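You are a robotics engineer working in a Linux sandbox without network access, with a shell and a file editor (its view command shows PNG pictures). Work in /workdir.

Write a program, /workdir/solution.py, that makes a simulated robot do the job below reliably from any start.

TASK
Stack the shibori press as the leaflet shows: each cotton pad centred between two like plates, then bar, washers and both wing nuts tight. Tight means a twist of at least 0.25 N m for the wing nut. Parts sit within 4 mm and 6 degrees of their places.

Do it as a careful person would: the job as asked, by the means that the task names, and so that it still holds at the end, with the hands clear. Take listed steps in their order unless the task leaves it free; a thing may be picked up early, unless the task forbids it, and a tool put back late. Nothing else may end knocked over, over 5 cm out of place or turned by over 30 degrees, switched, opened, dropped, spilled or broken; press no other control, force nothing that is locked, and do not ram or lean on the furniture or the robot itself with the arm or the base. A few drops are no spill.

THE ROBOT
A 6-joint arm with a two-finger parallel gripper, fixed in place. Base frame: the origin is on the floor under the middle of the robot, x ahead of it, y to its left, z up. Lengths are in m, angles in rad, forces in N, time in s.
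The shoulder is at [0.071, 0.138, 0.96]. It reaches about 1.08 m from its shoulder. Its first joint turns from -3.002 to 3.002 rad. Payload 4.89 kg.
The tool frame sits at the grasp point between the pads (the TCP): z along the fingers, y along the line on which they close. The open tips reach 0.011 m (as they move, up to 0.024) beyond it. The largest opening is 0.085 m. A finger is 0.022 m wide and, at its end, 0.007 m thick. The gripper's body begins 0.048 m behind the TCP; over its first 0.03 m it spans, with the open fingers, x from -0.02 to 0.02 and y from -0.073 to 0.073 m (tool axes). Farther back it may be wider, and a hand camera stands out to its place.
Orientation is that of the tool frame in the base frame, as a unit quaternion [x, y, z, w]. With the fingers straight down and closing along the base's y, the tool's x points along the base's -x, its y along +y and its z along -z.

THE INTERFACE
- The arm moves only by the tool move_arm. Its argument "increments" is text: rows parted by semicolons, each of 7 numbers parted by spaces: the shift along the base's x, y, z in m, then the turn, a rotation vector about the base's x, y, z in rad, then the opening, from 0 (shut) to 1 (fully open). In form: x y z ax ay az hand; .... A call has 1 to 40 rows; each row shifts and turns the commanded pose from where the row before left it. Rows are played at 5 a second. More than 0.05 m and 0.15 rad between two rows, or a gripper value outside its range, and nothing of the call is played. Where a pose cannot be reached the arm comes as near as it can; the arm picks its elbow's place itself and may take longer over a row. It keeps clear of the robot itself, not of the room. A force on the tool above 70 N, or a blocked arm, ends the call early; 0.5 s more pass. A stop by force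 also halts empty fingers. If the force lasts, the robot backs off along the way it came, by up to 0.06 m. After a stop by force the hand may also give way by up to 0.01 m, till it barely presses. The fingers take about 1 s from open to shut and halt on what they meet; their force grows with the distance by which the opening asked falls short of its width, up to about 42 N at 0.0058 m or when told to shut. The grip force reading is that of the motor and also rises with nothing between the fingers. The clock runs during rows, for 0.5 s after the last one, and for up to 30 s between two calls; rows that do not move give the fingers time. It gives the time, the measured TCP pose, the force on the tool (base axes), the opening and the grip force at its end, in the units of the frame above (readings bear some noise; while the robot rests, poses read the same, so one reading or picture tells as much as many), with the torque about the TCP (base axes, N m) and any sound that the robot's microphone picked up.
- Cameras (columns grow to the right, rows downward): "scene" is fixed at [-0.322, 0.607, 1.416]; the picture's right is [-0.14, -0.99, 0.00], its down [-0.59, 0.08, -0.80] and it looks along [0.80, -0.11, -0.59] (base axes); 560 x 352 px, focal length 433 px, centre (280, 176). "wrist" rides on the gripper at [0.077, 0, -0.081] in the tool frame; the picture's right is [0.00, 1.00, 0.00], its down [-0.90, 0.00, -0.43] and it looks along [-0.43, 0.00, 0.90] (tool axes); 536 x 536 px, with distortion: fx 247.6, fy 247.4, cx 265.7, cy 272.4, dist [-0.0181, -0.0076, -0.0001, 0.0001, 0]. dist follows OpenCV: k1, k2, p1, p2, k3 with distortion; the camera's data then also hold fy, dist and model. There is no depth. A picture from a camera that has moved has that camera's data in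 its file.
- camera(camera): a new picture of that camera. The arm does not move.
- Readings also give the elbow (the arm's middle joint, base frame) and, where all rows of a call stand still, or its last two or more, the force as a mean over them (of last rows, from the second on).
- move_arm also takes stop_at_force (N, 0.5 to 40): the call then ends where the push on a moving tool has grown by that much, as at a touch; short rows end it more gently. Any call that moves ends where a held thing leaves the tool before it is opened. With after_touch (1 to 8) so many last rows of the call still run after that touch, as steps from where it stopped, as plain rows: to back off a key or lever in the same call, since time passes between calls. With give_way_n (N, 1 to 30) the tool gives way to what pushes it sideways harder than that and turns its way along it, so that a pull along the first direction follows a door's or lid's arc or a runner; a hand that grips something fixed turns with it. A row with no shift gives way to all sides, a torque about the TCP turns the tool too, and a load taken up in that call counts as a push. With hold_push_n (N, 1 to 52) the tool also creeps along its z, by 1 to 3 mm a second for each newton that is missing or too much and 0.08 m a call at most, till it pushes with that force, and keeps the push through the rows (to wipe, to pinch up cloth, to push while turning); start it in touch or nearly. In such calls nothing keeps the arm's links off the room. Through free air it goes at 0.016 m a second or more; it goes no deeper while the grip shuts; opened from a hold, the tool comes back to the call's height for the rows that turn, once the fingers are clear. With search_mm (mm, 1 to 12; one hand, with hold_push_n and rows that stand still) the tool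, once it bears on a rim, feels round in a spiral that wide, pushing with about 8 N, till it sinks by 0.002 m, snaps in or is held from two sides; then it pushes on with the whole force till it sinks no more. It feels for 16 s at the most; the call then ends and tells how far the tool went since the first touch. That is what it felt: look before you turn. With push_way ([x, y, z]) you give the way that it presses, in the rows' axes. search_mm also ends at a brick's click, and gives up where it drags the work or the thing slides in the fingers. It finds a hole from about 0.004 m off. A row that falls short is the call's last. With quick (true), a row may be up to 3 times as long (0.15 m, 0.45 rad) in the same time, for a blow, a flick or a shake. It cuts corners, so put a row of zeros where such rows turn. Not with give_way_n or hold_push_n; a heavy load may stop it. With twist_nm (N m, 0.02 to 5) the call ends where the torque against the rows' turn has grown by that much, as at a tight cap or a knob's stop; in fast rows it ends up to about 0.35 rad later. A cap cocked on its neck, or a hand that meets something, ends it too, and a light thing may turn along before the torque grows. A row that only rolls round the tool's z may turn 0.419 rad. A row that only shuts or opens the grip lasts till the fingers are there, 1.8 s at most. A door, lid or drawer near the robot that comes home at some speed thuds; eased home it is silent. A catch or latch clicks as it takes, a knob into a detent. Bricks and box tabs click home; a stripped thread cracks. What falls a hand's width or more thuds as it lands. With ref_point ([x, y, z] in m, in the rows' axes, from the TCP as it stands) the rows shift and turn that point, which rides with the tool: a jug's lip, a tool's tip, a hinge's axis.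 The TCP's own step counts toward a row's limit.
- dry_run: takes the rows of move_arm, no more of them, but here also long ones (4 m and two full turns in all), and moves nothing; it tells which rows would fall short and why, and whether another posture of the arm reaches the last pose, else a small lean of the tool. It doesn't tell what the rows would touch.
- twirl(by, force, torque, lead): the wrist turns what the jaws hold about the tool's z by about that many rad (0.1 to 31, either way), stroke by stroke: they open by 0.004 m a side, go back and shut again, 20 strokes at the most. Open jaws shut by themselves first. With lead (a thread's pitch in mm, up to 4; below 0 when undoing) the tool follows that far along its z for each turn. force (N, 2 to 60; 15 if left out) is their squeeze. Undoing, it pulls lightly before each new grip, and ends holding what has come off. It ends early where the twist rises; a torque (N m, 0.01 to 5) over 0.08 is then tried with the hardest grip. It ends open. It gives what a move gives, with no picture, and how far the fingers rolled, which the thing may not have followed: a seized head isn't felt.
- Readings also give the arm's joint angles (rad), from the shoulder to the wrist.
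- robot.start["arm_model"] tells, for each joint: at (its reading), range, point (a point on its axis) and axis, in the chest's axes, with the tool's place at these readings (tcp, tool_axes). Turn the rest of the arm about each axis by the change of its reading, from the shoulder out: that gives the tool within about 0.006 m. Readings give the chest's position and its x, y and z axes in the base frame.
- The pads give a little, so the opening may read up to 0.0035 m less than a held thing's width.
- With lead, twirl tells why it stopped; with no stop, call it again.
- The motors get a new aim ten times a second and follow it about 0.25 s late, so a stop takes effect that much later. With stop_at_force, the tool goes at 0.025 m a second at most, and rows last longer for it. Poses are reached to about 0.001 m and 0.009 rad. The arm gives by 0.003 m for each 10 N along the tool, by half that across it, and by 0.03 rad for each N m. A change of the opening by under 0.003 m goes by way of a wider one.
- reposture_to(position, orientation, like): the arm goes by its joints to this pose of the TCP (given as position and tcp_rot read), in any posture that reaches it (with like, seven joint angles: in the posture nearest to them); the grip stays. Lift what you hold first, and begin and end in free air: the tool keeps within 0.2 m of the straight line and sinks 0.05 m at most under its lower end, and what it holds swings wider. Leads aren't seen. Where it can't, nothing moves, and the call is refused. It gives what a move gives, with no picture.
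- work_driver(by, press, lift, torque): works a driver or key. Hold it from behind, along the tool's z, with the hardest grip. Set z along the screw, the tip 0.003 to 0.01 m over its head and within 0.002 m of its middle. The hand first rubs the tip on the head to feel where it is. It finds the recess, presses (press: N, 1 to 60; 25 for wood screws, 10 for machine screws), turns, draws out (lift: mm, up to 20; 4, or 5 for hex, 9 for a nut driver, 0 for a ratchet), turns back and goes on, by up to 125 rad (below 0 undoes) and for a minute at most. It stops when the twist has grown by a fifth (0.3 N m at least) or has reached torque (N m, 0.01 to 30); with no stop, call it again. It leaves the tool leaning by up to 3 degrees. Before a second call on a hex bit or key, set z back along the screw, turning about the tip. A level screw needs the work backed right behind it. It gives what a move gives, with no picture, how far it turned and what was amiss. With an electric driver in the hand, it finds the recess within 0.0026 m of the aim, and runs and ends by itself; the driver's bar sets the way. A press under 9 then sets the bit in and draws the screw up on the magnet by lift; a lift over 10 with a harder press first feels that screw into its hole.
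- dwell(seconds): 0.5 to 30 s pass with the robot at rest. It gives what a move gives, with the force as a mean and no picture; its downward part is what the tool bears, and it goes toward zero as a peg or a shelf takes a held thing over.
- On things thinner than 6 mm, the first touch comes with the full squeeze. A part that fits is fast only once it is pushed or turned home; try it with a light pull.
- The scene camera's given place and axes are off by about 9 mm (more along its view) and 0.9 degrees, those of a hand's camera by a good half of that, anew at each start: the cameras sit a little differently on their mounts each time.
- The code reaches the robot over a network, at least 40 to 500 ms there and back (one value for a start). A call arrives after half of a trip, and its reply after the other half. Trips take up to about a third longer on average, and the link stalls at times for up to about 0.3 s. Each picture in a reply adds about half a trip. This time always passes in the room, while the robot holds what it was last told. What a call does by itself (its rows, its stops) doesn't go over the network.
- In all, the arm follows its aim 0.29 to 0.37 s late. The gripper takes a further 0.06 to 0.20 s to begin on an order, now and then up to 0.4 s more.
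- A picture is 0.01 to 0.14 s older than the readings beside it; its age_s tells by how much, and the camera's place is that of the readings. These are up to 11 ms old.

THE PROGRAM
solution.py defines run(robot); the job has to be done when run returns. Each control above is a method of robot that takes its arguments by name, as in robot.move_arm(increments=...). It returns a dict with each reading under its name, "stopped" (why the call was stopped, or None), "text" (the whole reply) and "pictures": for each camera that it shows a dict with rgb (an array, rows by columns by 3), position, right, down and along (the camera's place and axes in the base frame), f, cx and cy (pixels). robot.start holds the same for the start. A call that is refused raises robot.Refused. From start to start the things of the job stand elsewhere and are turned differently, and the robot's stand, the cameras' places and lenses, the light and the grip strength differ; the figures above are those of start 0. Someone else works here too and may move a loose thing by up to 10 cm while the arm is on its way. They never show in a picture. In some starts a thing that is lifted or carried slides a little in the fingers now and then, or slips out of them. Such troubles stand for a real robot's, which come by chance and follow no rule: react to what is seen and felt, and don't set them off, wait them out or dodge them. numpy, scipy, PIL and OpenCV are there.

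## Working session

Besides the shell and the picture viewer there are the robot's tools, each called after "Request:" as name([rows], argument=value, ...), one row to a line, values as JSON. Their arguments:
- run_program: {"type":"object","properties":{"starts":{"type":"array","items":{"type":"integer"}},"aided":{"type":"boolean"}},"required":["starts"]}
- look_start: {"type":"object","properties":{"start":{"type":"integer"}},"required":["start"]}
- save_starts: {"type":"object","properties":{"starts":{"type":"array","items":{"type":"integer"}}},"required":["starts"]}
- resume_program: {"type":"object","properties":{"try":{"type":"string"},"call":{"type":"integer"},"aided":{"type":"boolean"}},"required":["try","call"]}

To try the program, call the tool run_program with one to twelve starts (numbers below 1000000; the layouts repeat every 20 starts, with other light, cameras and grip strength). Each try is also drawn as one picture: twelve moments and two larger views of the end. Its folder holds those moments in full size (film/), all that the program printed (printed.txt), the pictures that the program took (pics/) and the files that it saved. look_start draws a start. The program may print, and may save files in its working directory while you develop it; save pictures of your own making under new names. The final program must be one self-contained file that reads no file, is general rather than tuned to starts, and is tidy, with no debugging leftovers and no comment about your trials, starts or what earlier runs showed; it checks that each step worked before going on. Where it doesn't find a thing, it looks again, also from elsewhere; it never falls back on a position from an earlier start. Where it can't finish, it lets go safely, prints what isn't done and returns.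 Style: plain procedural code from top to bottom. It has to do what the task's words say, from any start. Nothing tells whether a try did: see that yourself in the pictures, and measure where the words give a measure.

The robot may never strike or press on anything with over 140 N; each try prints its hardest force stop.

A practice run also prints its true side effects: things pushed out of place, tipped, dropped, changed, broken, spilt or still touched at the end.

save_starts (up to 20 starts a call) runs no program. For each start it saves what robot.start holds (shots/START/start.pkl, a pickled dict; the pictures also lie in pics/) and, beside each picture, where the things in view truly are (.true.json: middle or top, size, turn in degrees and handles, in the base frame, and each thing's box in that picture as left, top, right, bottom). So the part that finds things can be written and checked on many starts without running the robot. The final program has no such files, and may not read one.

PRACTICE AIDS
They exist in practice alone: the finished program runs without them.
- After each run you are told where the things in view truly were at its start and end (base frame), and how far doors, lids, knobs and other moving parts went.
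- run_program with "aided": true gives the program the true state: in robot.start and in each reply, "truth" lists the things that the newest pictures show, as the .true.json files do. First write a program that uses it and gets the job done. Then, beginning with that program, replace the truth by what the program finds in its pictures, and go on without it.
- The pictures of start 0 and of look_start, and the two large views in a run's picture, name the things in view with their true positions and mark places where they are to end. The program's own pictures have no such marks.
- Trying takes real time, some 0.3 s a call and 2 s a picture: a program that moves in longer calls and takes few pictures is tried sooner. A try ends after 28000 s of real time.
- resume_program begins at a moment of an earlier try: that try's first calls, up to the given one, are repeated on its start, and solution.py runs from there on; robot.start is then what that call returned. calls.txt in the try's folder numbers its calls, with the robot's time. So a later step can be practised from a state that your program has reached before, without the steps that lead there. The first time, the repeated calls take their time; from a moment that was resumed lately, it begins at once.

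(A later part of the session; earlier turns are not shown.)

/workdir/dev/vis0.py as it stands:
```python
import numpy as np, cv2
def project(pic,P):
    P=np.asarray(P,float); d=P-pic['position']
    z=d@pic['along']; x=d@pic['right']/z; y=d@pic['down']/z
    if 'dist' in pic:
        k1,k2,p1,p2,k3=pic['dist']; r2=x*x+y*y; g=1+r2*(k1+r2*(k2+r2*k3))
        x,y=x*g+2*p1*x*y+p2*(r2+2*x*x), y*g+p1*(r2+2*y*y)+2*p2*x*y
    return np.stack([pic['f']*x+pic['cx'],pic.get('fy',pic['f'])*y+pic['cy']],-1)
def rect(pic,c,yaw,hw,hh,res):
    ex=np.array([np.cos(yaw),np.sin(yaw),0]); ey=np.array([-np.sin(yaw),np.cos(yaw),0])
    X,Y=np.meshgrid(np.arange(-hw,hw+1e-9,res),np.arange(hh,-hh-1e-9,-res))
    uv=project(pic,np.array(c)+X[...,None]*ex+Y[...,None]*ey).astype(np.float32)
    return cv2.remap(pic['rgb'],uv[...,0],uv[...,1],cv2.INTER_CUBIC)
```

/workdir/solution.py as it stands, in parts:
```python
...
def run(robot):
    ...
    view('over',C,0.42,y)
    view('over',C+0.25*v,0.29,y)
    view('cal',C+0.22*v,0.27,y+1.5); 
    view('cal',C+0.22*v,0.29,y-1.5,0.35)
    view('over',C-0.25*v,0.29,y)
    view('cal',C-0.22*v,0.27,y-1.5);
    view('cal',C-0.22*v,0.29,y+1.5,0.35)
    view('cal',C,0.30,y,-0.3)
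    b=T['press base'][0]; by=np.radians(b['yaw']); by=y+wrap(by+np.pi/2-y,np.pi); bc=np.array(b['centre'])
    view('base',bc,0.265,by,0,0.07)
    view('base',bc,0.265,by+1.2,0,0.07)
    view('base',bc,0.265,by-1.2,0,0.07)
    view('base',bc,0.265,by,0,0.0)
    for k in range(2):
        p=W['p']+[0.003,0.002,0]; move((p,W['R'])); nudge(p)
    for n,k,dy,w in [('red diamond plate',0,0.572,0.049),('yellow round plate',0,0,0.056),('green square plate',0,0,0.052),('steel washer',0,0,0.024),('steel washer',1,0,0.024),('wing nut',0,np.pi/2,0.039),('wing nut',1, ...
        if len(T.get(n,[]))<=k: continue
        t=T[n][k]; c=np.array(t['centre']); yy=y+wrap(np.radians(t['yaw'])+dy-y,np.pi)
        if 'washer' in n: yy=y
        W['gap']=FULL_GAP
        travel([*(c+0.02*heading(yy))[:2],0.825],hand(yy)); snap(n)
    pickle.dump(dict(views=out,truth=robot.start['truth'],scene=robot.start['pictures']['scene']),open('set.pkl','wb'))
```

View /workdir/dev/m0.png

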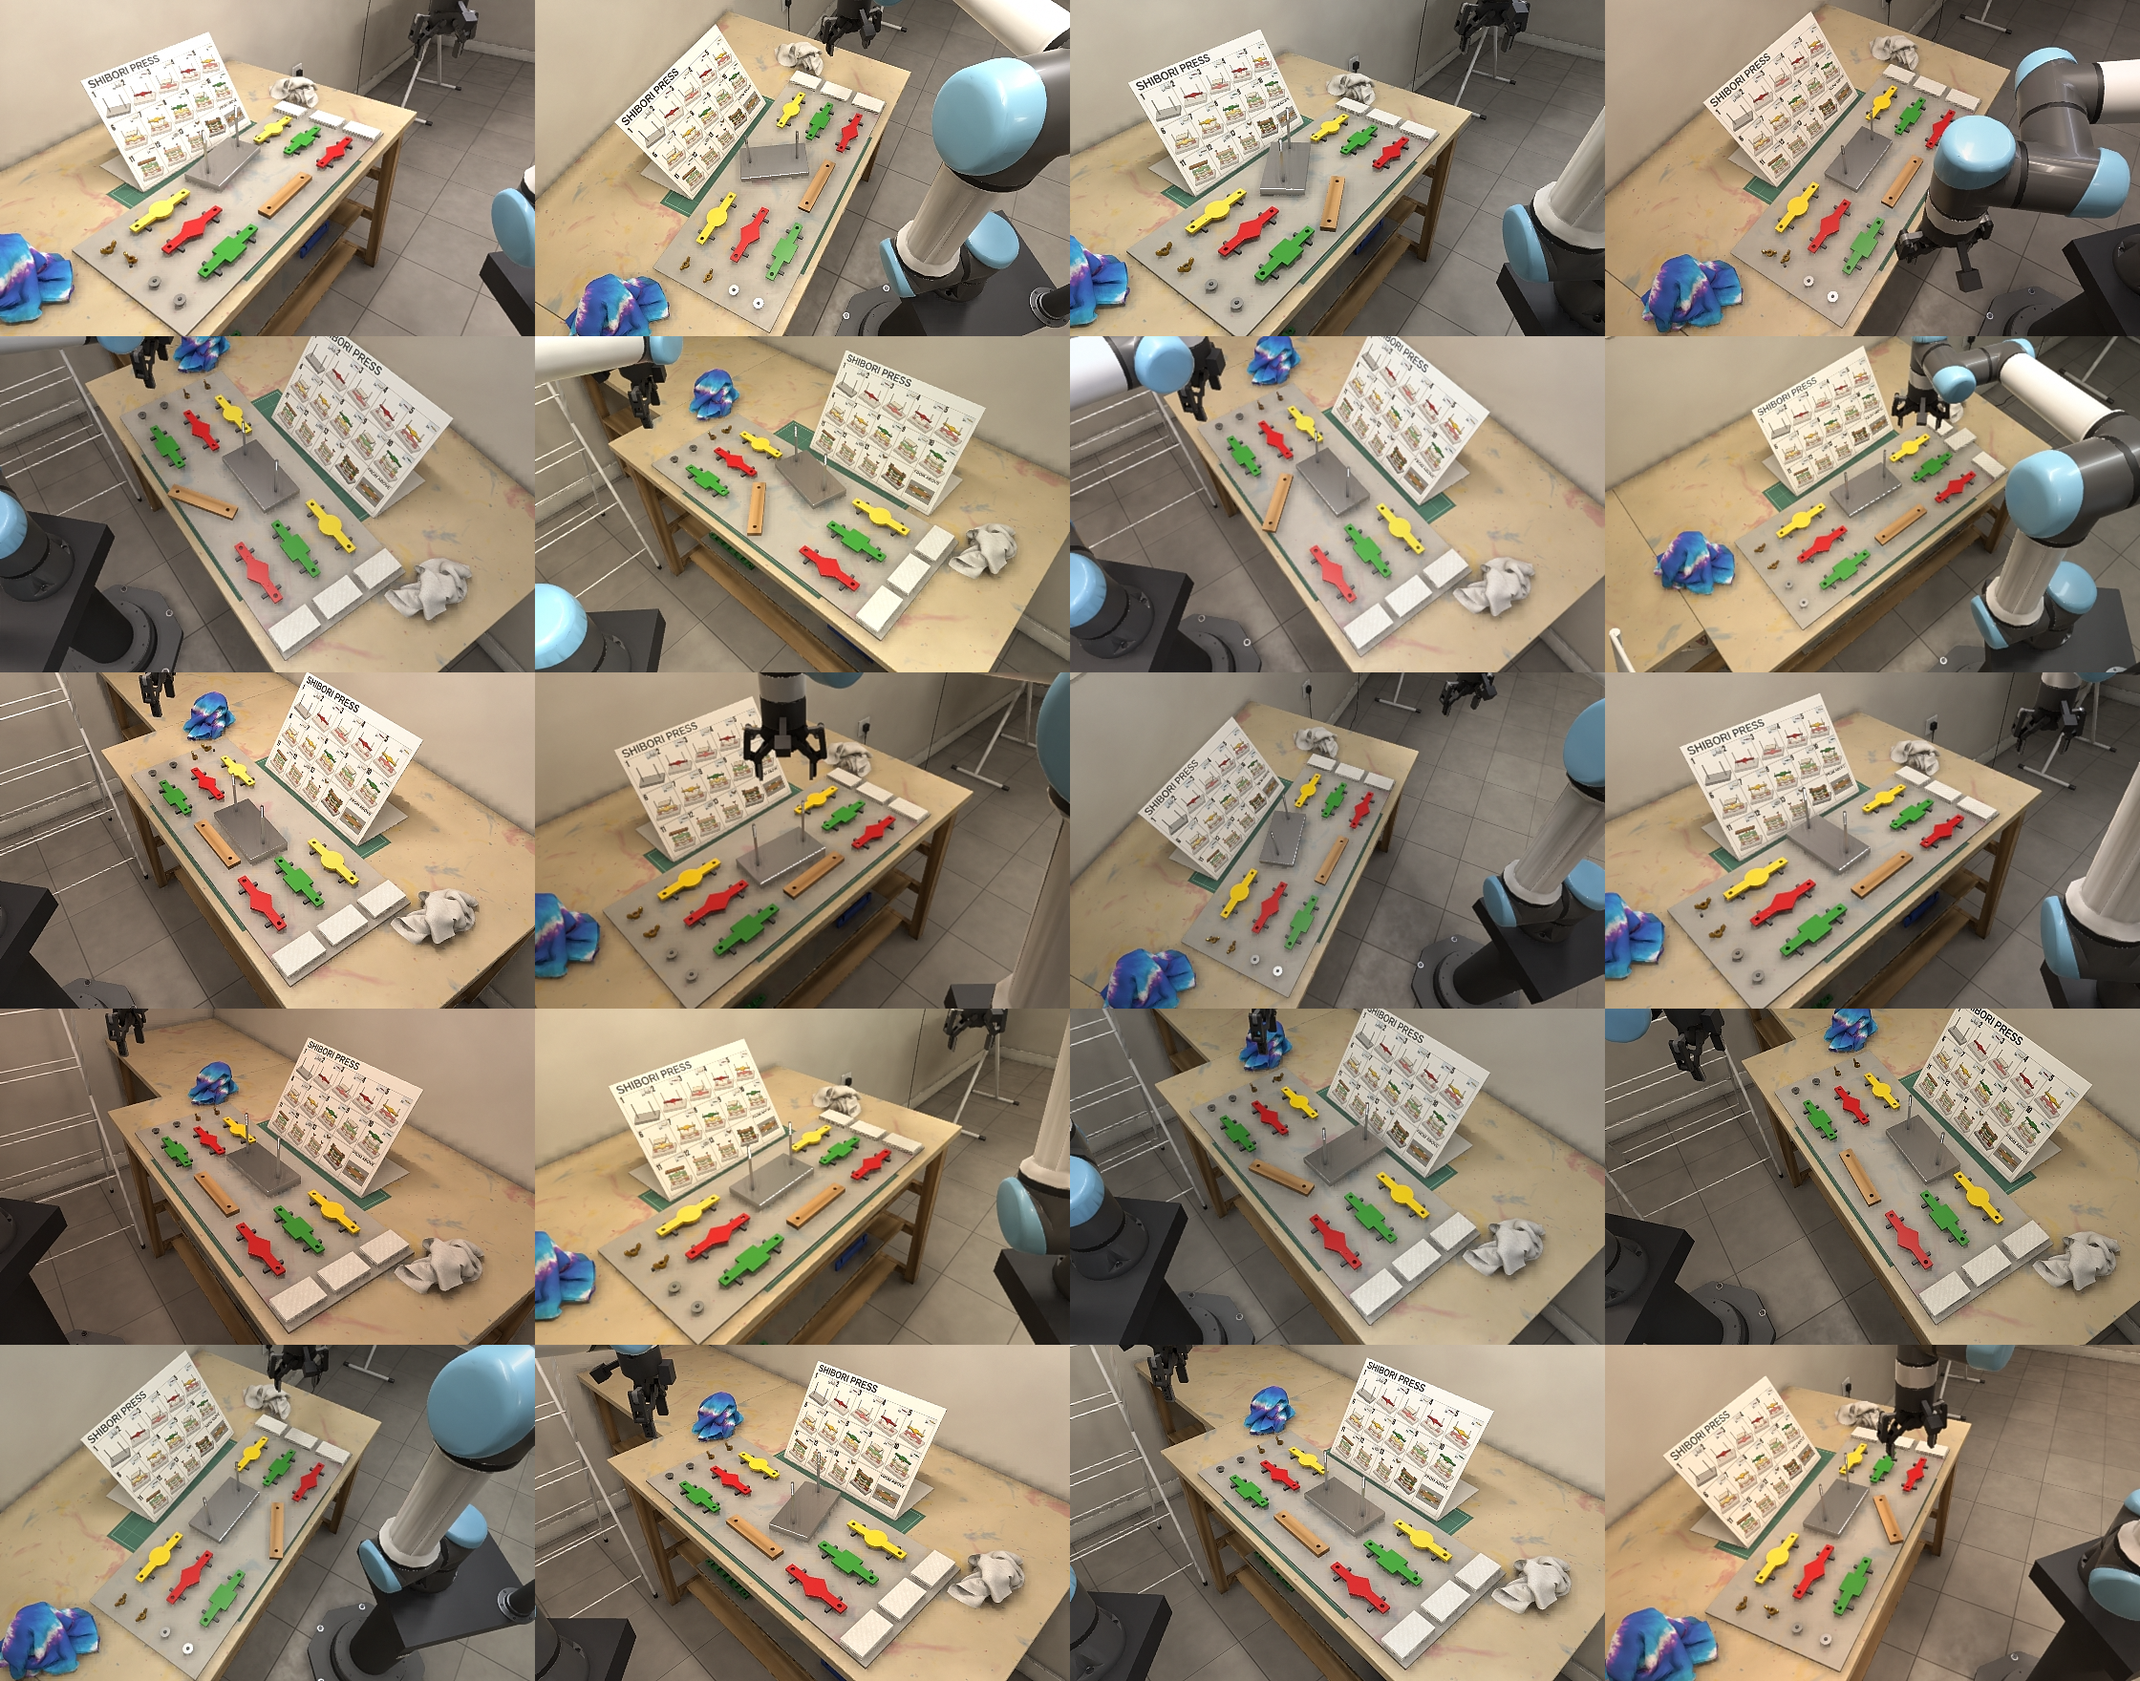

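```bash
cd /workdir; cat > dev/col.py <<'E'
import pickle, numpy as np, cv2, sys
sys.path.insert(0,'dev')
from vis0 import *
np.set_printoptions(suppress=True,linewidth=200,precision=2)
S=[0,1,2,5,7,10,12,13,14,19]
tiles=[]
for s in S:
    d=pickle.load(open(f'runs/011_start{s}/set.pkl','rb'))
    row=[]
    for v in d['views']:
        if v['tag'] in('wing nut','steel washer'):
            ts=[t for t in v['truth'] if t['name']==v['tag']]
            t=min(ts,key=lambda t:np.linalg.norm(np.array(t['centre'])-v['p']))
            u=project(v['pic'],t['centre']).round().astype(int)
            c=v['pic']['rgb'][u[1]-42:u[1]+42,u[0]-42:u[0]+42][::-1,::-1]
            row.append(cv2.resize(c,None,fx=3,fy=3,interpolation=cv2.INTER_CUBIC))
    while len(row)<4: row.append(np.zeros((252,252,3),np.uint8))
    tiles.append(np.hstack(row))
im=np.hstack([np.vstack(tiles[:5]),np.vstack(tiles[5:])])
cv2.imwrite('dev/a.png',im[...,::-1])
print(d['views'][0]['pic'].keys(), d['views'][0]['pic']['position'], d['views'][0]['pic']['right'], d['views'][0]['p'])
E
python3 dev/col.py
```

```text
dict_keys(['position', 'right', 'down', 'along', 'f', 'cx', 'cy', 'fy', 'dist', 'model', 'age_s', 'rgb']) [0.49 0.44 1.17] [-0.71  0.71  0.  ] [0.54 0.49 1.09]
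```

View /workdir/dev/a.png

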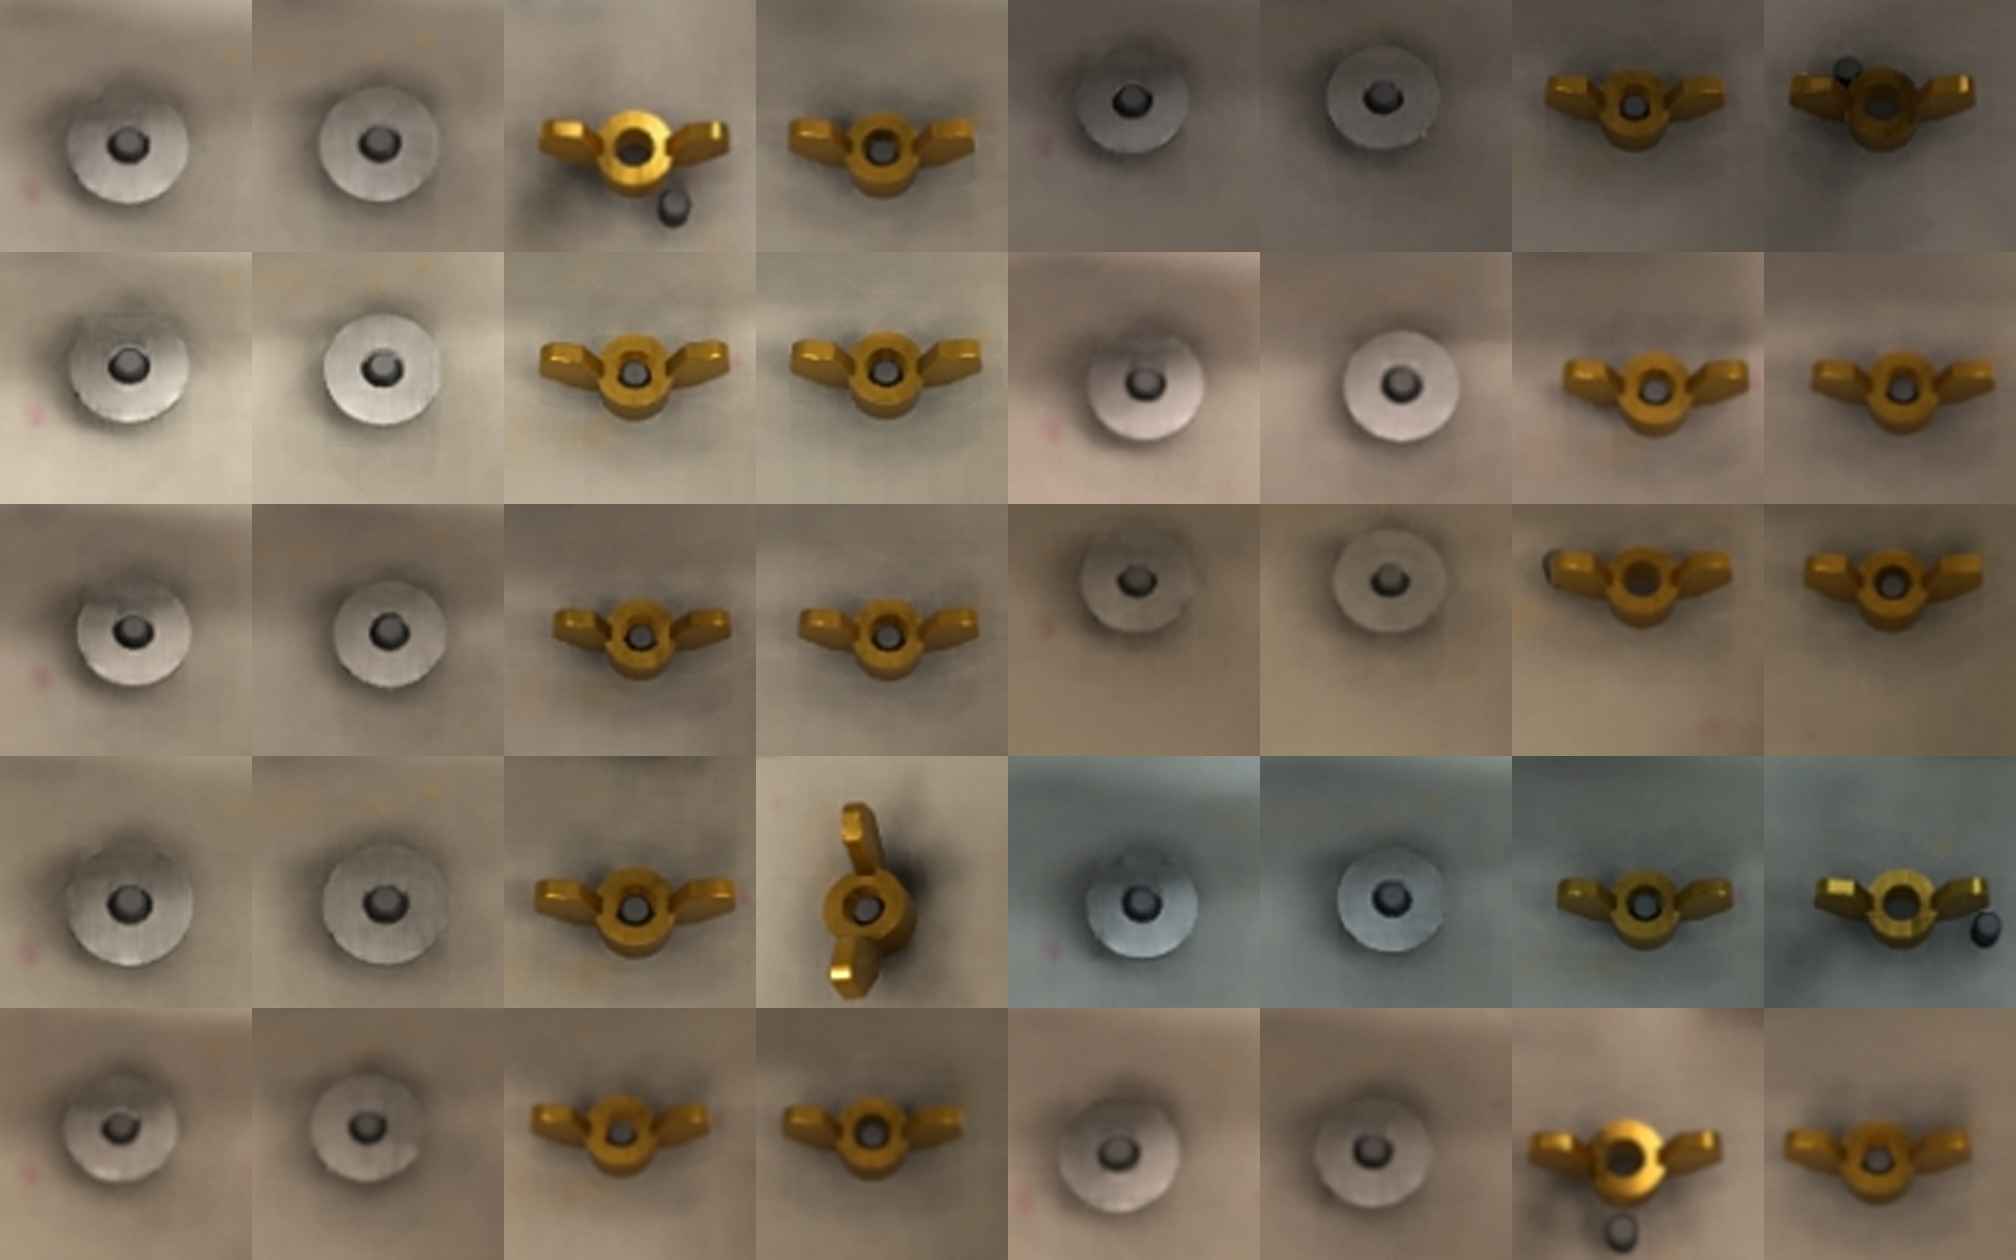

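```bash
cd /workdir; cat > dev/core.py <<'E'
import numpy as np, cv2
from scipy.spatial import ConvexHull
from scipy.spatial.transform import Rotation

UP = np.array([0.0, 0.0, 1.0])
W = {'mount': np.zeros(6)}
def turn(v): return Rotation.from_rotvec(v).as_matrix()
def rotvec(R): return Rotation.from_matrix(R).as_rotvec()
def wrap(a, period=2*np.pi): return (a + period/2) % period - period/2
def heading(a): return np.array([np.cos(a), np.sin(a), 0.0])
def yaw_of(R): return np.arctan2(R[1,0]-R[0,1], R[0,0]+R[1,1])
def unit(v): return v/np.maximum(np.linalg.norm(v,axis=-1,keepdims=True),1e-12)

def ring(radius, x=0.0, n=32):
    a = (np.arange(n)+0.5)*2*np.pi/n
    return np.stack([x+radius*np.cos(a), radius*np.sin(a)], 1)
def oblong(length, width):
    return np.array([[1,1],[-1,1],[-1,-1],[1,-1]])*[length/2, width/2]
def prism(outline, low, high):
    return np.array([[x,y,z] for z in (low,high) for x,y in outline])
def faces(corners):
    return np.unique(ConvexHull(corners).equations.round(7)+0.0, axis=0)
def model(solids, holes, top, spacing, **more):
    rows=[]; planes=[faces(s) for s in solids]
    for k,corners in enumerate(solids):
        hull=ConvexHull(corners)
        for i,near in enumerate(hull.neighbors):
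            for j in near[near>i]:
                n1,n2=hull.equations[[i,j],:3]
                if n1@n2>0.9999: continue
                a,b=corners[np.intersect1d(hull.simplices[i],hull.simplices[j])]
                n=int(np.ceil(np.linalg.norm(b-a)/spacing))
                rows+=[[*(a+s*(b-a)),*unit(b-a),*n1,*n2,k] for s in (np.arange(n)+0.5)/n]
    for x,radius in holes:
        for a in np.arange(16)*np.pi/8:
            rows.append([*([x,0,top]+radius*heading(a)),*heading(a+np.pi/2),*UP,*-heading(a),-1])
    rows=np.array(rows)
    keep=np.ones(len(rows),bool)
    for k,f in enumerate(planes):
        keep&=~((rows[:,12]>=0)&(rows[:,12]!=k)&((rows[:,:3]@f[:,:3].T+f[:,3]).max(1)<1e-4))
    rows=rows[keep]
    return dict(points=rows[:,:3],tangents=rows[:,3:6],normals=rows[:,6:12].reshape(-1,2,3),owner=rows[:,12],planes=planes,solids=solids,holes=holes,top=top,**more)
def plate(middle,**more):
    return model([prism(oblong(0.166,0.022),0,0.008),prism(middle,0,0.008)],[(-0.07,0.005),(0.07,0.005)],0.008,0.003,**more)
WING=[(0.006,0.002),(0.0195,0.011),(0.0195,0.017),(0.018,0.020),(0.012,0.019),(0.006,0.010)]
KINDS={
 'red':plate(np.array([[0.045,0],[0,0.029],[-0.045,0],[0,-0.029]])),
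 'yellow':plate(ring(0.028,n=48)),
 'green':plate(oblong(0.052,0.052)),
 'bar':model([prism(oblong(0.18,0.036),0,0.014)],[(-0.07,0.005),(0.07,0.005)],0.014,0.003),
 'pad':model([prism(oblong(0.1,0.056),0,0.014)],[],0.014,0.003),
 'washer':model([prism(ring(0.012),0,0.003)],[(0,0.0045)],0.003,0.003),
 'nut':model([prism(ring(0.008,n=24),0,0.01)]+[np.array([[s*x,y,z] for x,z in WING for y in(-0.002,0.002)]) for s in(-1,1)],[(0,0.004)],0.01,0.0015),
 'base':model([prism(oblong(0.2,0.11),0,0.022)]+[prism(ring(0.004,x,16),0.022,0.15) for x in(-0.07,0.07)],[],0.022,0.004),
}
def thing(kind,p,R): return dict(kind=kind,p=np.array(p,float),R=R)
def tip_reach(gap):
    s=-0.11+gap/0.1143
    return 0.011+0.05715*(np.sqrt(1-s*s)-0.772)
def hand_solids(gap):
    tip=tip_reach(gap); g=gap/2
    out=[prism(oblong(0.04,0.15),-0.075,tip-0.062)]
    for s in(-1,1):
        out.append(np.array([[x,s*y,z] for x in(-0.0125,0.0125) for y,z in[(g-0.0005,tip+0.001),(g+0.009,tip+0.001),(g+0.018,tip-0.045),(g-0.0005,tip-0.045)]]))
        out.append(np.array([[x,s*y,z] for x in(-0.021,0.021) for y,z in[(g-0.0005,tip-0.04),(g+0.02,tip-0.035),(g+0.036,tip-0.062),(0.075,-0.07),(0.0,-0.07)]]))
    return out
def make_view(pic,p=None,R=None,gap=None):
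    view=dict(pic,image=cv2.GaussianBlur(pic['rgb'].astype(np.float32),(0,0),0.6),axes=np.array([pic['right'],pic['down'],pic['along']]).T,wrist=p is not None,p=p,R=R)
    view['hand']=[placed(faces(s),p,R) for s in hand_solids(gap)] if view['wrist'] else []
    return view
def placed(f,p,R):
    n=f[:,:3]@R.T
    return np.c_[n,f[:,3]-n@p]
def camera_of(view):
    m=W['mount'] if view['wrist'] else np.zeros(6)
    return view['position']+view['axes']@m[:3],view['axes']@turn(m[3:])
def pixels(view,P):
    eye,axes=camera_of(view)
    d=(P-eye)@axes
    z=np.maximum(d[...,2],1e-3)
    x,y=d[...,0]/z,d[...,1]/z
    k1,k2,p1,p2,k3=view.get('dist',np.zeros(5))
    r2=np.minimum(x*x+y*y,3.0); g=1+r2*(k1+r2*(k2+r2*k3))
    x,y=x*g+2*p1*x*y+p2*(r2+2*x*x),y*g+p1*(r2+2*y*y)+2*p2*x*y
    return np.stack([view['f']*x+view['cx'],view.get('fy',view['f'])*y+view['cy']],-1)
def in_picture(view,uv,margin):
    return (uv>=margin).all(-1)&(uv<np.array(view['image'].shape[1::-1])-1-margin).all(-1)
def behind(f,P,eye,grow=0.0):
    a=P@f[:,:3].T+f[:,3]-grow; b=f[:,:3]@eye+f[:,3]-grow
    with np.errstate(divide='ignore',invalid='ignore'):
        t=a/(a-b)
    enter=np.where(a>0,np.where(b>0,2.0,t),0.0).max(1)
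    leave=np.where((b>0)&(a<=0),t,1.0).min(1)
    return enter<leave
def sample(view,uv):
    uv=uv.astype(np.float32)
    return cv2.remap(view['image'],uv[...,0],uv[...,1],cv2.INTER_CUBIC,borderMode=cv2.BORDER_REPLICATE)
def visible_edges(view,item,others):
    m=KINDS[item['kind']]; eye,_=camera_of(view)
    local=(eye-item['p'])@item['R']
    facing=np.einsum('nij,nj->ni',m['normals'],unit(local-m['points']))
    front=facing>0
    sharp=(m['normals'][:,0]*m['normals'][:,1]).sum(1)<0.5
    keep=front.any(1)&(~front.all(1)|sharp)&((m['owner']>=0)|front[:,0])
    for k,f in enumerate(m['planes']):
        keep&=~((m['owner']!=k)&((m['owner']>=0)|(k>0))&behind(f,m['points']+0.0003*unit(local-m['points']),local))
    P=item['p']+m['points']@item['R'].T
    keep&=in_picture(view,pixels(view,P),6)
    for f in view['hand']+[placed(f,o['p'],o['R']) for o in others if o is not item for f in KINDS[o['kind']]['planes']]:
        keep[keep]=~behind(f,P[keep]+0.002*unit(eye-P[keep]),eye,0.0005)
    return np.flatnonzero(keep),P[keep],m['tangents'][keep]@item['R'].T,front[keep].all(1)
def edge_offsets(view,P,T,reach):
    uv=pixels(view,P)
    slope=np.stack([pixels(view,P+1e-4*e)-uv for e in np.eye(3)],1)/1e-4
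    along=unit(np.einsum('nk,nkj->nj',T,slope)); across=along[:,::-1]*[1,-1]
    steps=np.arange(-reach-1,reach+1.01,0.25)
    line=uv[:,None]+steps[:,None]*across[:,None]
    strips=[sample(view,line+k*along[:,None]) for k in(-1,0,1)]
    mean=sum(strips)/3
    rise=np.linalg.norm(mean[:,4:]-mean[:,:-4],axis=2)
    side=np.linalg.norm(strips[2]-strips[0],axis=2)[:,2:-2]/2
    steps=steps[2:-2]
    a,b,c=rise[:,:-2],rise[:,1:-1],rise[:,2:]
    peak=(b>=a)&(b>c)&(b>1.2*side[:,1:-1])
    offset=steps[1:-1]+0.125*(a-c)/np.minimum(a-2*b+c,-1e-6)
    level=mean.mean((1,2))[:,None]+30
    strength=b/level
    merit=np.where(peak,np.sqrt(strength)*strength**2/(strength**2+0.04**2)*np.exp(-0.5*(offset/(0.6*reach))**2),0)
    best=merit.argmax(1); rows=np.arange(len(P))
    s=np.where(merit[rows,best]>0,strength[rows,best],0)
    return np.einsum('nkj,nj->nk',slope,across),np.where(s>0,offset[rows,best],0),s**2/(s**2+0.06**2)
FLAT=np.array([0.05,0.05,1e-5,1e-5,1e-5,1.0])
LEVEL=np.array([0.05,0.05,0.02,1e-5,1e-5,1.0])
def fit(items,views,slack,others=(),calibrate=False,reaches=(8,6,4,3,2,2)):
    n=6*len(items)
    prior=np.r_[np.tile(slack,len(items)),[0.01]*3+[0.03]*3 if calibrate else [1e-7]*6]**-2.0
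    moved=np.zeros(n+6)
    for reach in reaches:
        J,r,w,who=[],[],[],[]
        for view in views:
            eye,axes=camera_of(view)
            for i,item in enumerate(items):
                idx,P,T,crease=visible_edges(view,item,others)
                if len(P)<8: continue
                G,offset,weight=edge_offsets(view,P,T,reach)
                rows=np.zeros((len(P),n+6))
                rows[:,6*i:6*i+6]=np.c_[G,np.cross(P-item['p'],G)]
                rows[:,n:]=-np.c_[G@axes,np.cross(P-eye,G)@axes]
                J.append(rows); r.append(offset); w.append(weight); who.append(np.full(len(P),i))
        if not J:
            for item in items: item.update(support=0.0,seen=0,rms=9)
            return
        J,r,w,who=map(np.concatenate,(J,r,w,who))
        step=np.zeros(n+6)
        for scale in reach*np.array([0.6,0.4,0.25,0.2]):
            k=w/(1+((r-J@step)/scale)**2)**2
            step=np.linalg.solve(J.T@(k[:,None]*J)+np.diag(prior),J.T@(k*r)-prior*moved)
        moved+=step
        W['mount']=W['mount']+step[n:]
        e=r-J@step
        for i,item in enumerate(items):
            item['p']=item['p']+step[6*i:6*i+3]; item['R']=turn(step[6*i+3:6*i+6])@item['R']
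            mine=who==i
            item['seen']=int(mine.sum())
            item['support']=float((w*np.exp(-0.5*(e/0.7)**2))[mine].sum()/max(mine.sum(),1))
            item['rms']=float(np.sqrt((k*e*e)[mine].sum()/max(k[mine].sum(),1e-9)))
E
cat > dev/util.py <<'E'
import pickle, numpy as np, cv2
from core import *
np.set_printoptions(suppress=True,linewidth=220,precision=2)
NAME={'red diamond plate':'red','yellow round plate':'yellow','green square plate':'green','clamp bar':'bar','pleated cotton pad':'pad','steel washer':'washer','wing nut':'nut','press base':'base'}
S=[0,1,2,5,7,10,12,13,14,19]
def truth_items(tr):
    return [thing(NAME[t['name']],[*t['centre'][:2],t['foot_top_z'][0]],turn(np.radians(t['yaw'])*UP)) for t in tr if t['name'] in NAME]
def load(s):
    d=pickle.load(open(f'/workdir/runs/011_start{s}/set.pkl','rb'))
    views=[dict(make_view(v['pic'],v['p'],v['R'],v['gap']),tag=v['tag'],truth=v['truth'],gap=v['gap']) for v in d['views']]
    return d,views,truth_items(d['truth'])
def draw(view,items,others=(),z=2,box=None,hand=False,pad=15):
    im=cv2.resize(view['rgb'],None,fx=z,fy=z,interpolation=cv2.INTER_CUBIC)
    allu=[]
    for it in items:
        idx,P,T,cr=visible_edges(view,it,others)
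        if len(P)==0: continue
        G,o,w=edge_offsets(view,P,T,2)
        for u,oo,ww in zip(pixels(view,P),o,w):
            u=(u+0.5)*z-0.5; allu.append(u)
            cv2.circle(im,(int(u[0]*16),int(u[1]*16)),12,(0,255,255) if ww>0.3 and abs(oo)<0.7 else (255,0,255),-1,cv2.LINE_AA,4)
    if hand:
        for s in hand_solids(view['gap']):
            u=pixels(view,view['p']+s@view['R'].T)*z
            cv2.polylines(im,[cv2.convexHull(u.astype(np.int32))],True,(0,255,0))
    if box and allu:
        c=(np.min(allu,0)+np.max(allu,0))/2
        im=cv2.getRectSubPix(im,box,tuple(float(x) for x in np.round(c)+0.5))
    elif box: im=np.zeros((box[1],box[0],3),np.uint8)
    return im[::-1,::-1]
def sheet(ims,cols,name='/workdir/dev/a.png'):
    ims=list(ims)
    while len(ims)%cols: ims.append(np.zeros_like(ims[0]))
    cv2.imwrite(name,np.vstack([np.hstack(ims[i:i+cols]) for i in range(0,len(ims),cols)])[...,::-1])
def err(a,b,period=np.pi): return np.r_[(a['p']-b['p'])*1e3,np.degrees(wrap(yaw_of(a['R'])-yaw_of(b['R']),period))]
E
cat > dev/t1.py <<'E'
from util import *
import time
M={}
for s in S:
    d,views,T=load(s); W['mount']=np.zeros(6)
    t0=time.time()
    true=[t for t in T if t['kind'] in('red','yellow','green')]
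    P=[dict(t) for t in true]
    fit(P,views[:8],LEVEL,T[:1],True,(10,8,6,4,3,2,2,2))
    m=W['mount'].copy(); M[s]=m
    E=np.array([err(a,b) for a,b in zip(P,true)])
    print(s,'mount',m[:3]*1e3,np.degrees(m[3:]),'err mean',E.mean(0),'sd',E.std(0),'sup %.2f rms %.2f'%(np.mean([p['support'] for p in P]),np.mean([p['rms'] for p in P])),'%.1fs'%(time.time()-t0))
    fit(P,views,LEVEL,T[:1],True,(3,2,2,2))
    E=np.array([err(a,b) for a,b in zip(P,true)]); m=W['mount']-m
    print('   all views: dm',m[:3]*1e3,np.degrees(m[3:]),'err mean',E.mean(0),'sd',E.std(0))
pickle.dump(M,open('/workdir/dev/mounts.pkl','wb'))
sheet([draw(views[i],P+[t for t in T if t['kind'] not in('red','yellow','green')],T[:1],hand=True) for i in(1,13)],2)
E
cd dev; python3 t1.py
```

```text
0 mount [1.4  2.91 5.94] [-0.46 -0.13 -0.49] err mean [-0.02 -0.25 -0.37 -0.01] sd [0.22 0.27 0.21 0.02] sup 0.75 rms 0.20 1.8s
   all views: dm [-0.05 -0.11  0.38] [ 0.   -0.01  0.01] err mean [ 0.04 -0.23 -0.39 -0.03] sd [0.17 0.18 0.07 0.04]
1 mount [ 1.98 -0.89  5.07] [ 0.28 -0.02  0.59] err mean [-0.7   0.29 -0.33 -0.01] sd [0.33 0.25 0.26 0.05] sup 0.77 rms 0.20 1.9s
   all views: dm [-0.09 -0.23  0.36] [-0.03  0.    0.01] err mean [-0.62  0.34 -0.3  -0.01] sd [0.35 0.27 0.1  0.03]
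2 mount [ 1.73  1.97 -3.62] [ 0.25  0.45 -0.01] err mean [-0.35  0.01 -0.34 -0.01] sd [0.22 0.34 0.17 0.04] sup 0.76 rms 0.21 1.9s
   all views: dm [-0.11 -0.19  0.4 ] [-0.01  0.    0.02] err mean [-0.42  0.07 -0.47 -0.02] sd [0.2  0.35 0.11 0.03]
5 mount [-0.03  4.11 14.4 ] [0.11 0.35 0.41] err mean [ 0.38  0.75 -1.38 -0.32] sd [0.44 1.34 1.37 0.66] sup 0.68 rms 0.22 1.9s
   all views: dm [ 0.11 -0.11  0.34] [ 0.01 -0.02 -0.02] err mean [ 0.36  0.77 -1.42 -0.28] sd [0.49 1.35 1.27 0.62]
7 mount [-2.55 -0.04 -2.9 ] [ 0.09  0.48 -0.24] err mean [-0.54 -0.39 -0.33 -0.  ] sd [0.2  0.27 0.15 0.02] sup 0.71 rms 0.21 1.7s
   all views: dm [-0.27 -0.35  0.35] [-0.03  0.03  0.03] err mean [-0.6  -0.36 -0.37 -0.01] sd [0.14 0.23 0.07 0.01]
10 mount [-0.25 -4.41 -2.32] [-0.28  0.04 -0.55] err mean [ 0.66  0.3  -0.02 -0.01] sd [0.23 0.26 0.11 0.04] sup 0.76 rms 0.20 1.7s
   all views: dm [ 0.02 -0.06  0.48] [0.01 0.   0.  ] err mean [ 0.58  0.38 -0.13 -0.02] sd [0.18 0.19 0.17 0.02]
12 mount [2.52 1.48 2.03] [0.06 0.15 0.15] err mean [-0.34 -0.72 -0.72 -0.02] sd [0.36 0.32 0.29 0.01] sup 0.73 rms 0.21 1.6s
   all views: dm [-0.12 -0.05  0.14] [-0.01  0.02  0.01] err mean [-0.31 -0.59 -0.57 -0.03] sd [0.33 0.36 0.15 0.04]
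13 mount [ 1.88 -9.38 -3.93] [-0.1  -0.18  0.06] err mean [ 0.14  0.49 -0.22 -0.09] sd [0.27 0.35 0.24 0.02] sup 0.74 rms 0.20 1.2s
   all views: dm [ 0.04 -0.25  0.53] [-0.01 -0.02 -0.01] err mean [ 0.16  0.49 -0.32 -0.05] sd [0.33 0.22 0.12 0.05]
14 mount [ 1.5   4.67 -6.61] [-0.35  0.21 -0.19] err mean [-0.49 -0.37  0.05 -0.01] sd [0.23 0.27 0.12 0.03] sup 0.76 rms 0.20 1.7s
   all views: dm [-0.37 -0.17  0.23] [-0.02  0.04  0.04] err mean [-0.49 -0.3   0.13 -0.01] sd [0.29 0.21 0.08 0.03]
19 mount [-2.67  3.57  4.73] [-0.19  0.37 -0.09] err mean [-0.28  0.63 -0.77 -0.32] sd [0.3  0.21 0.28 0.01] sup 0.69 rms 0.21 1.3s
   all views: dm [-0.16 -0.1   0.28] [0.   0.01 0.01] err mean [-0.24  0.61 -0.79 -0.32] sd [0.33 0.12 0.04 0.04]
```

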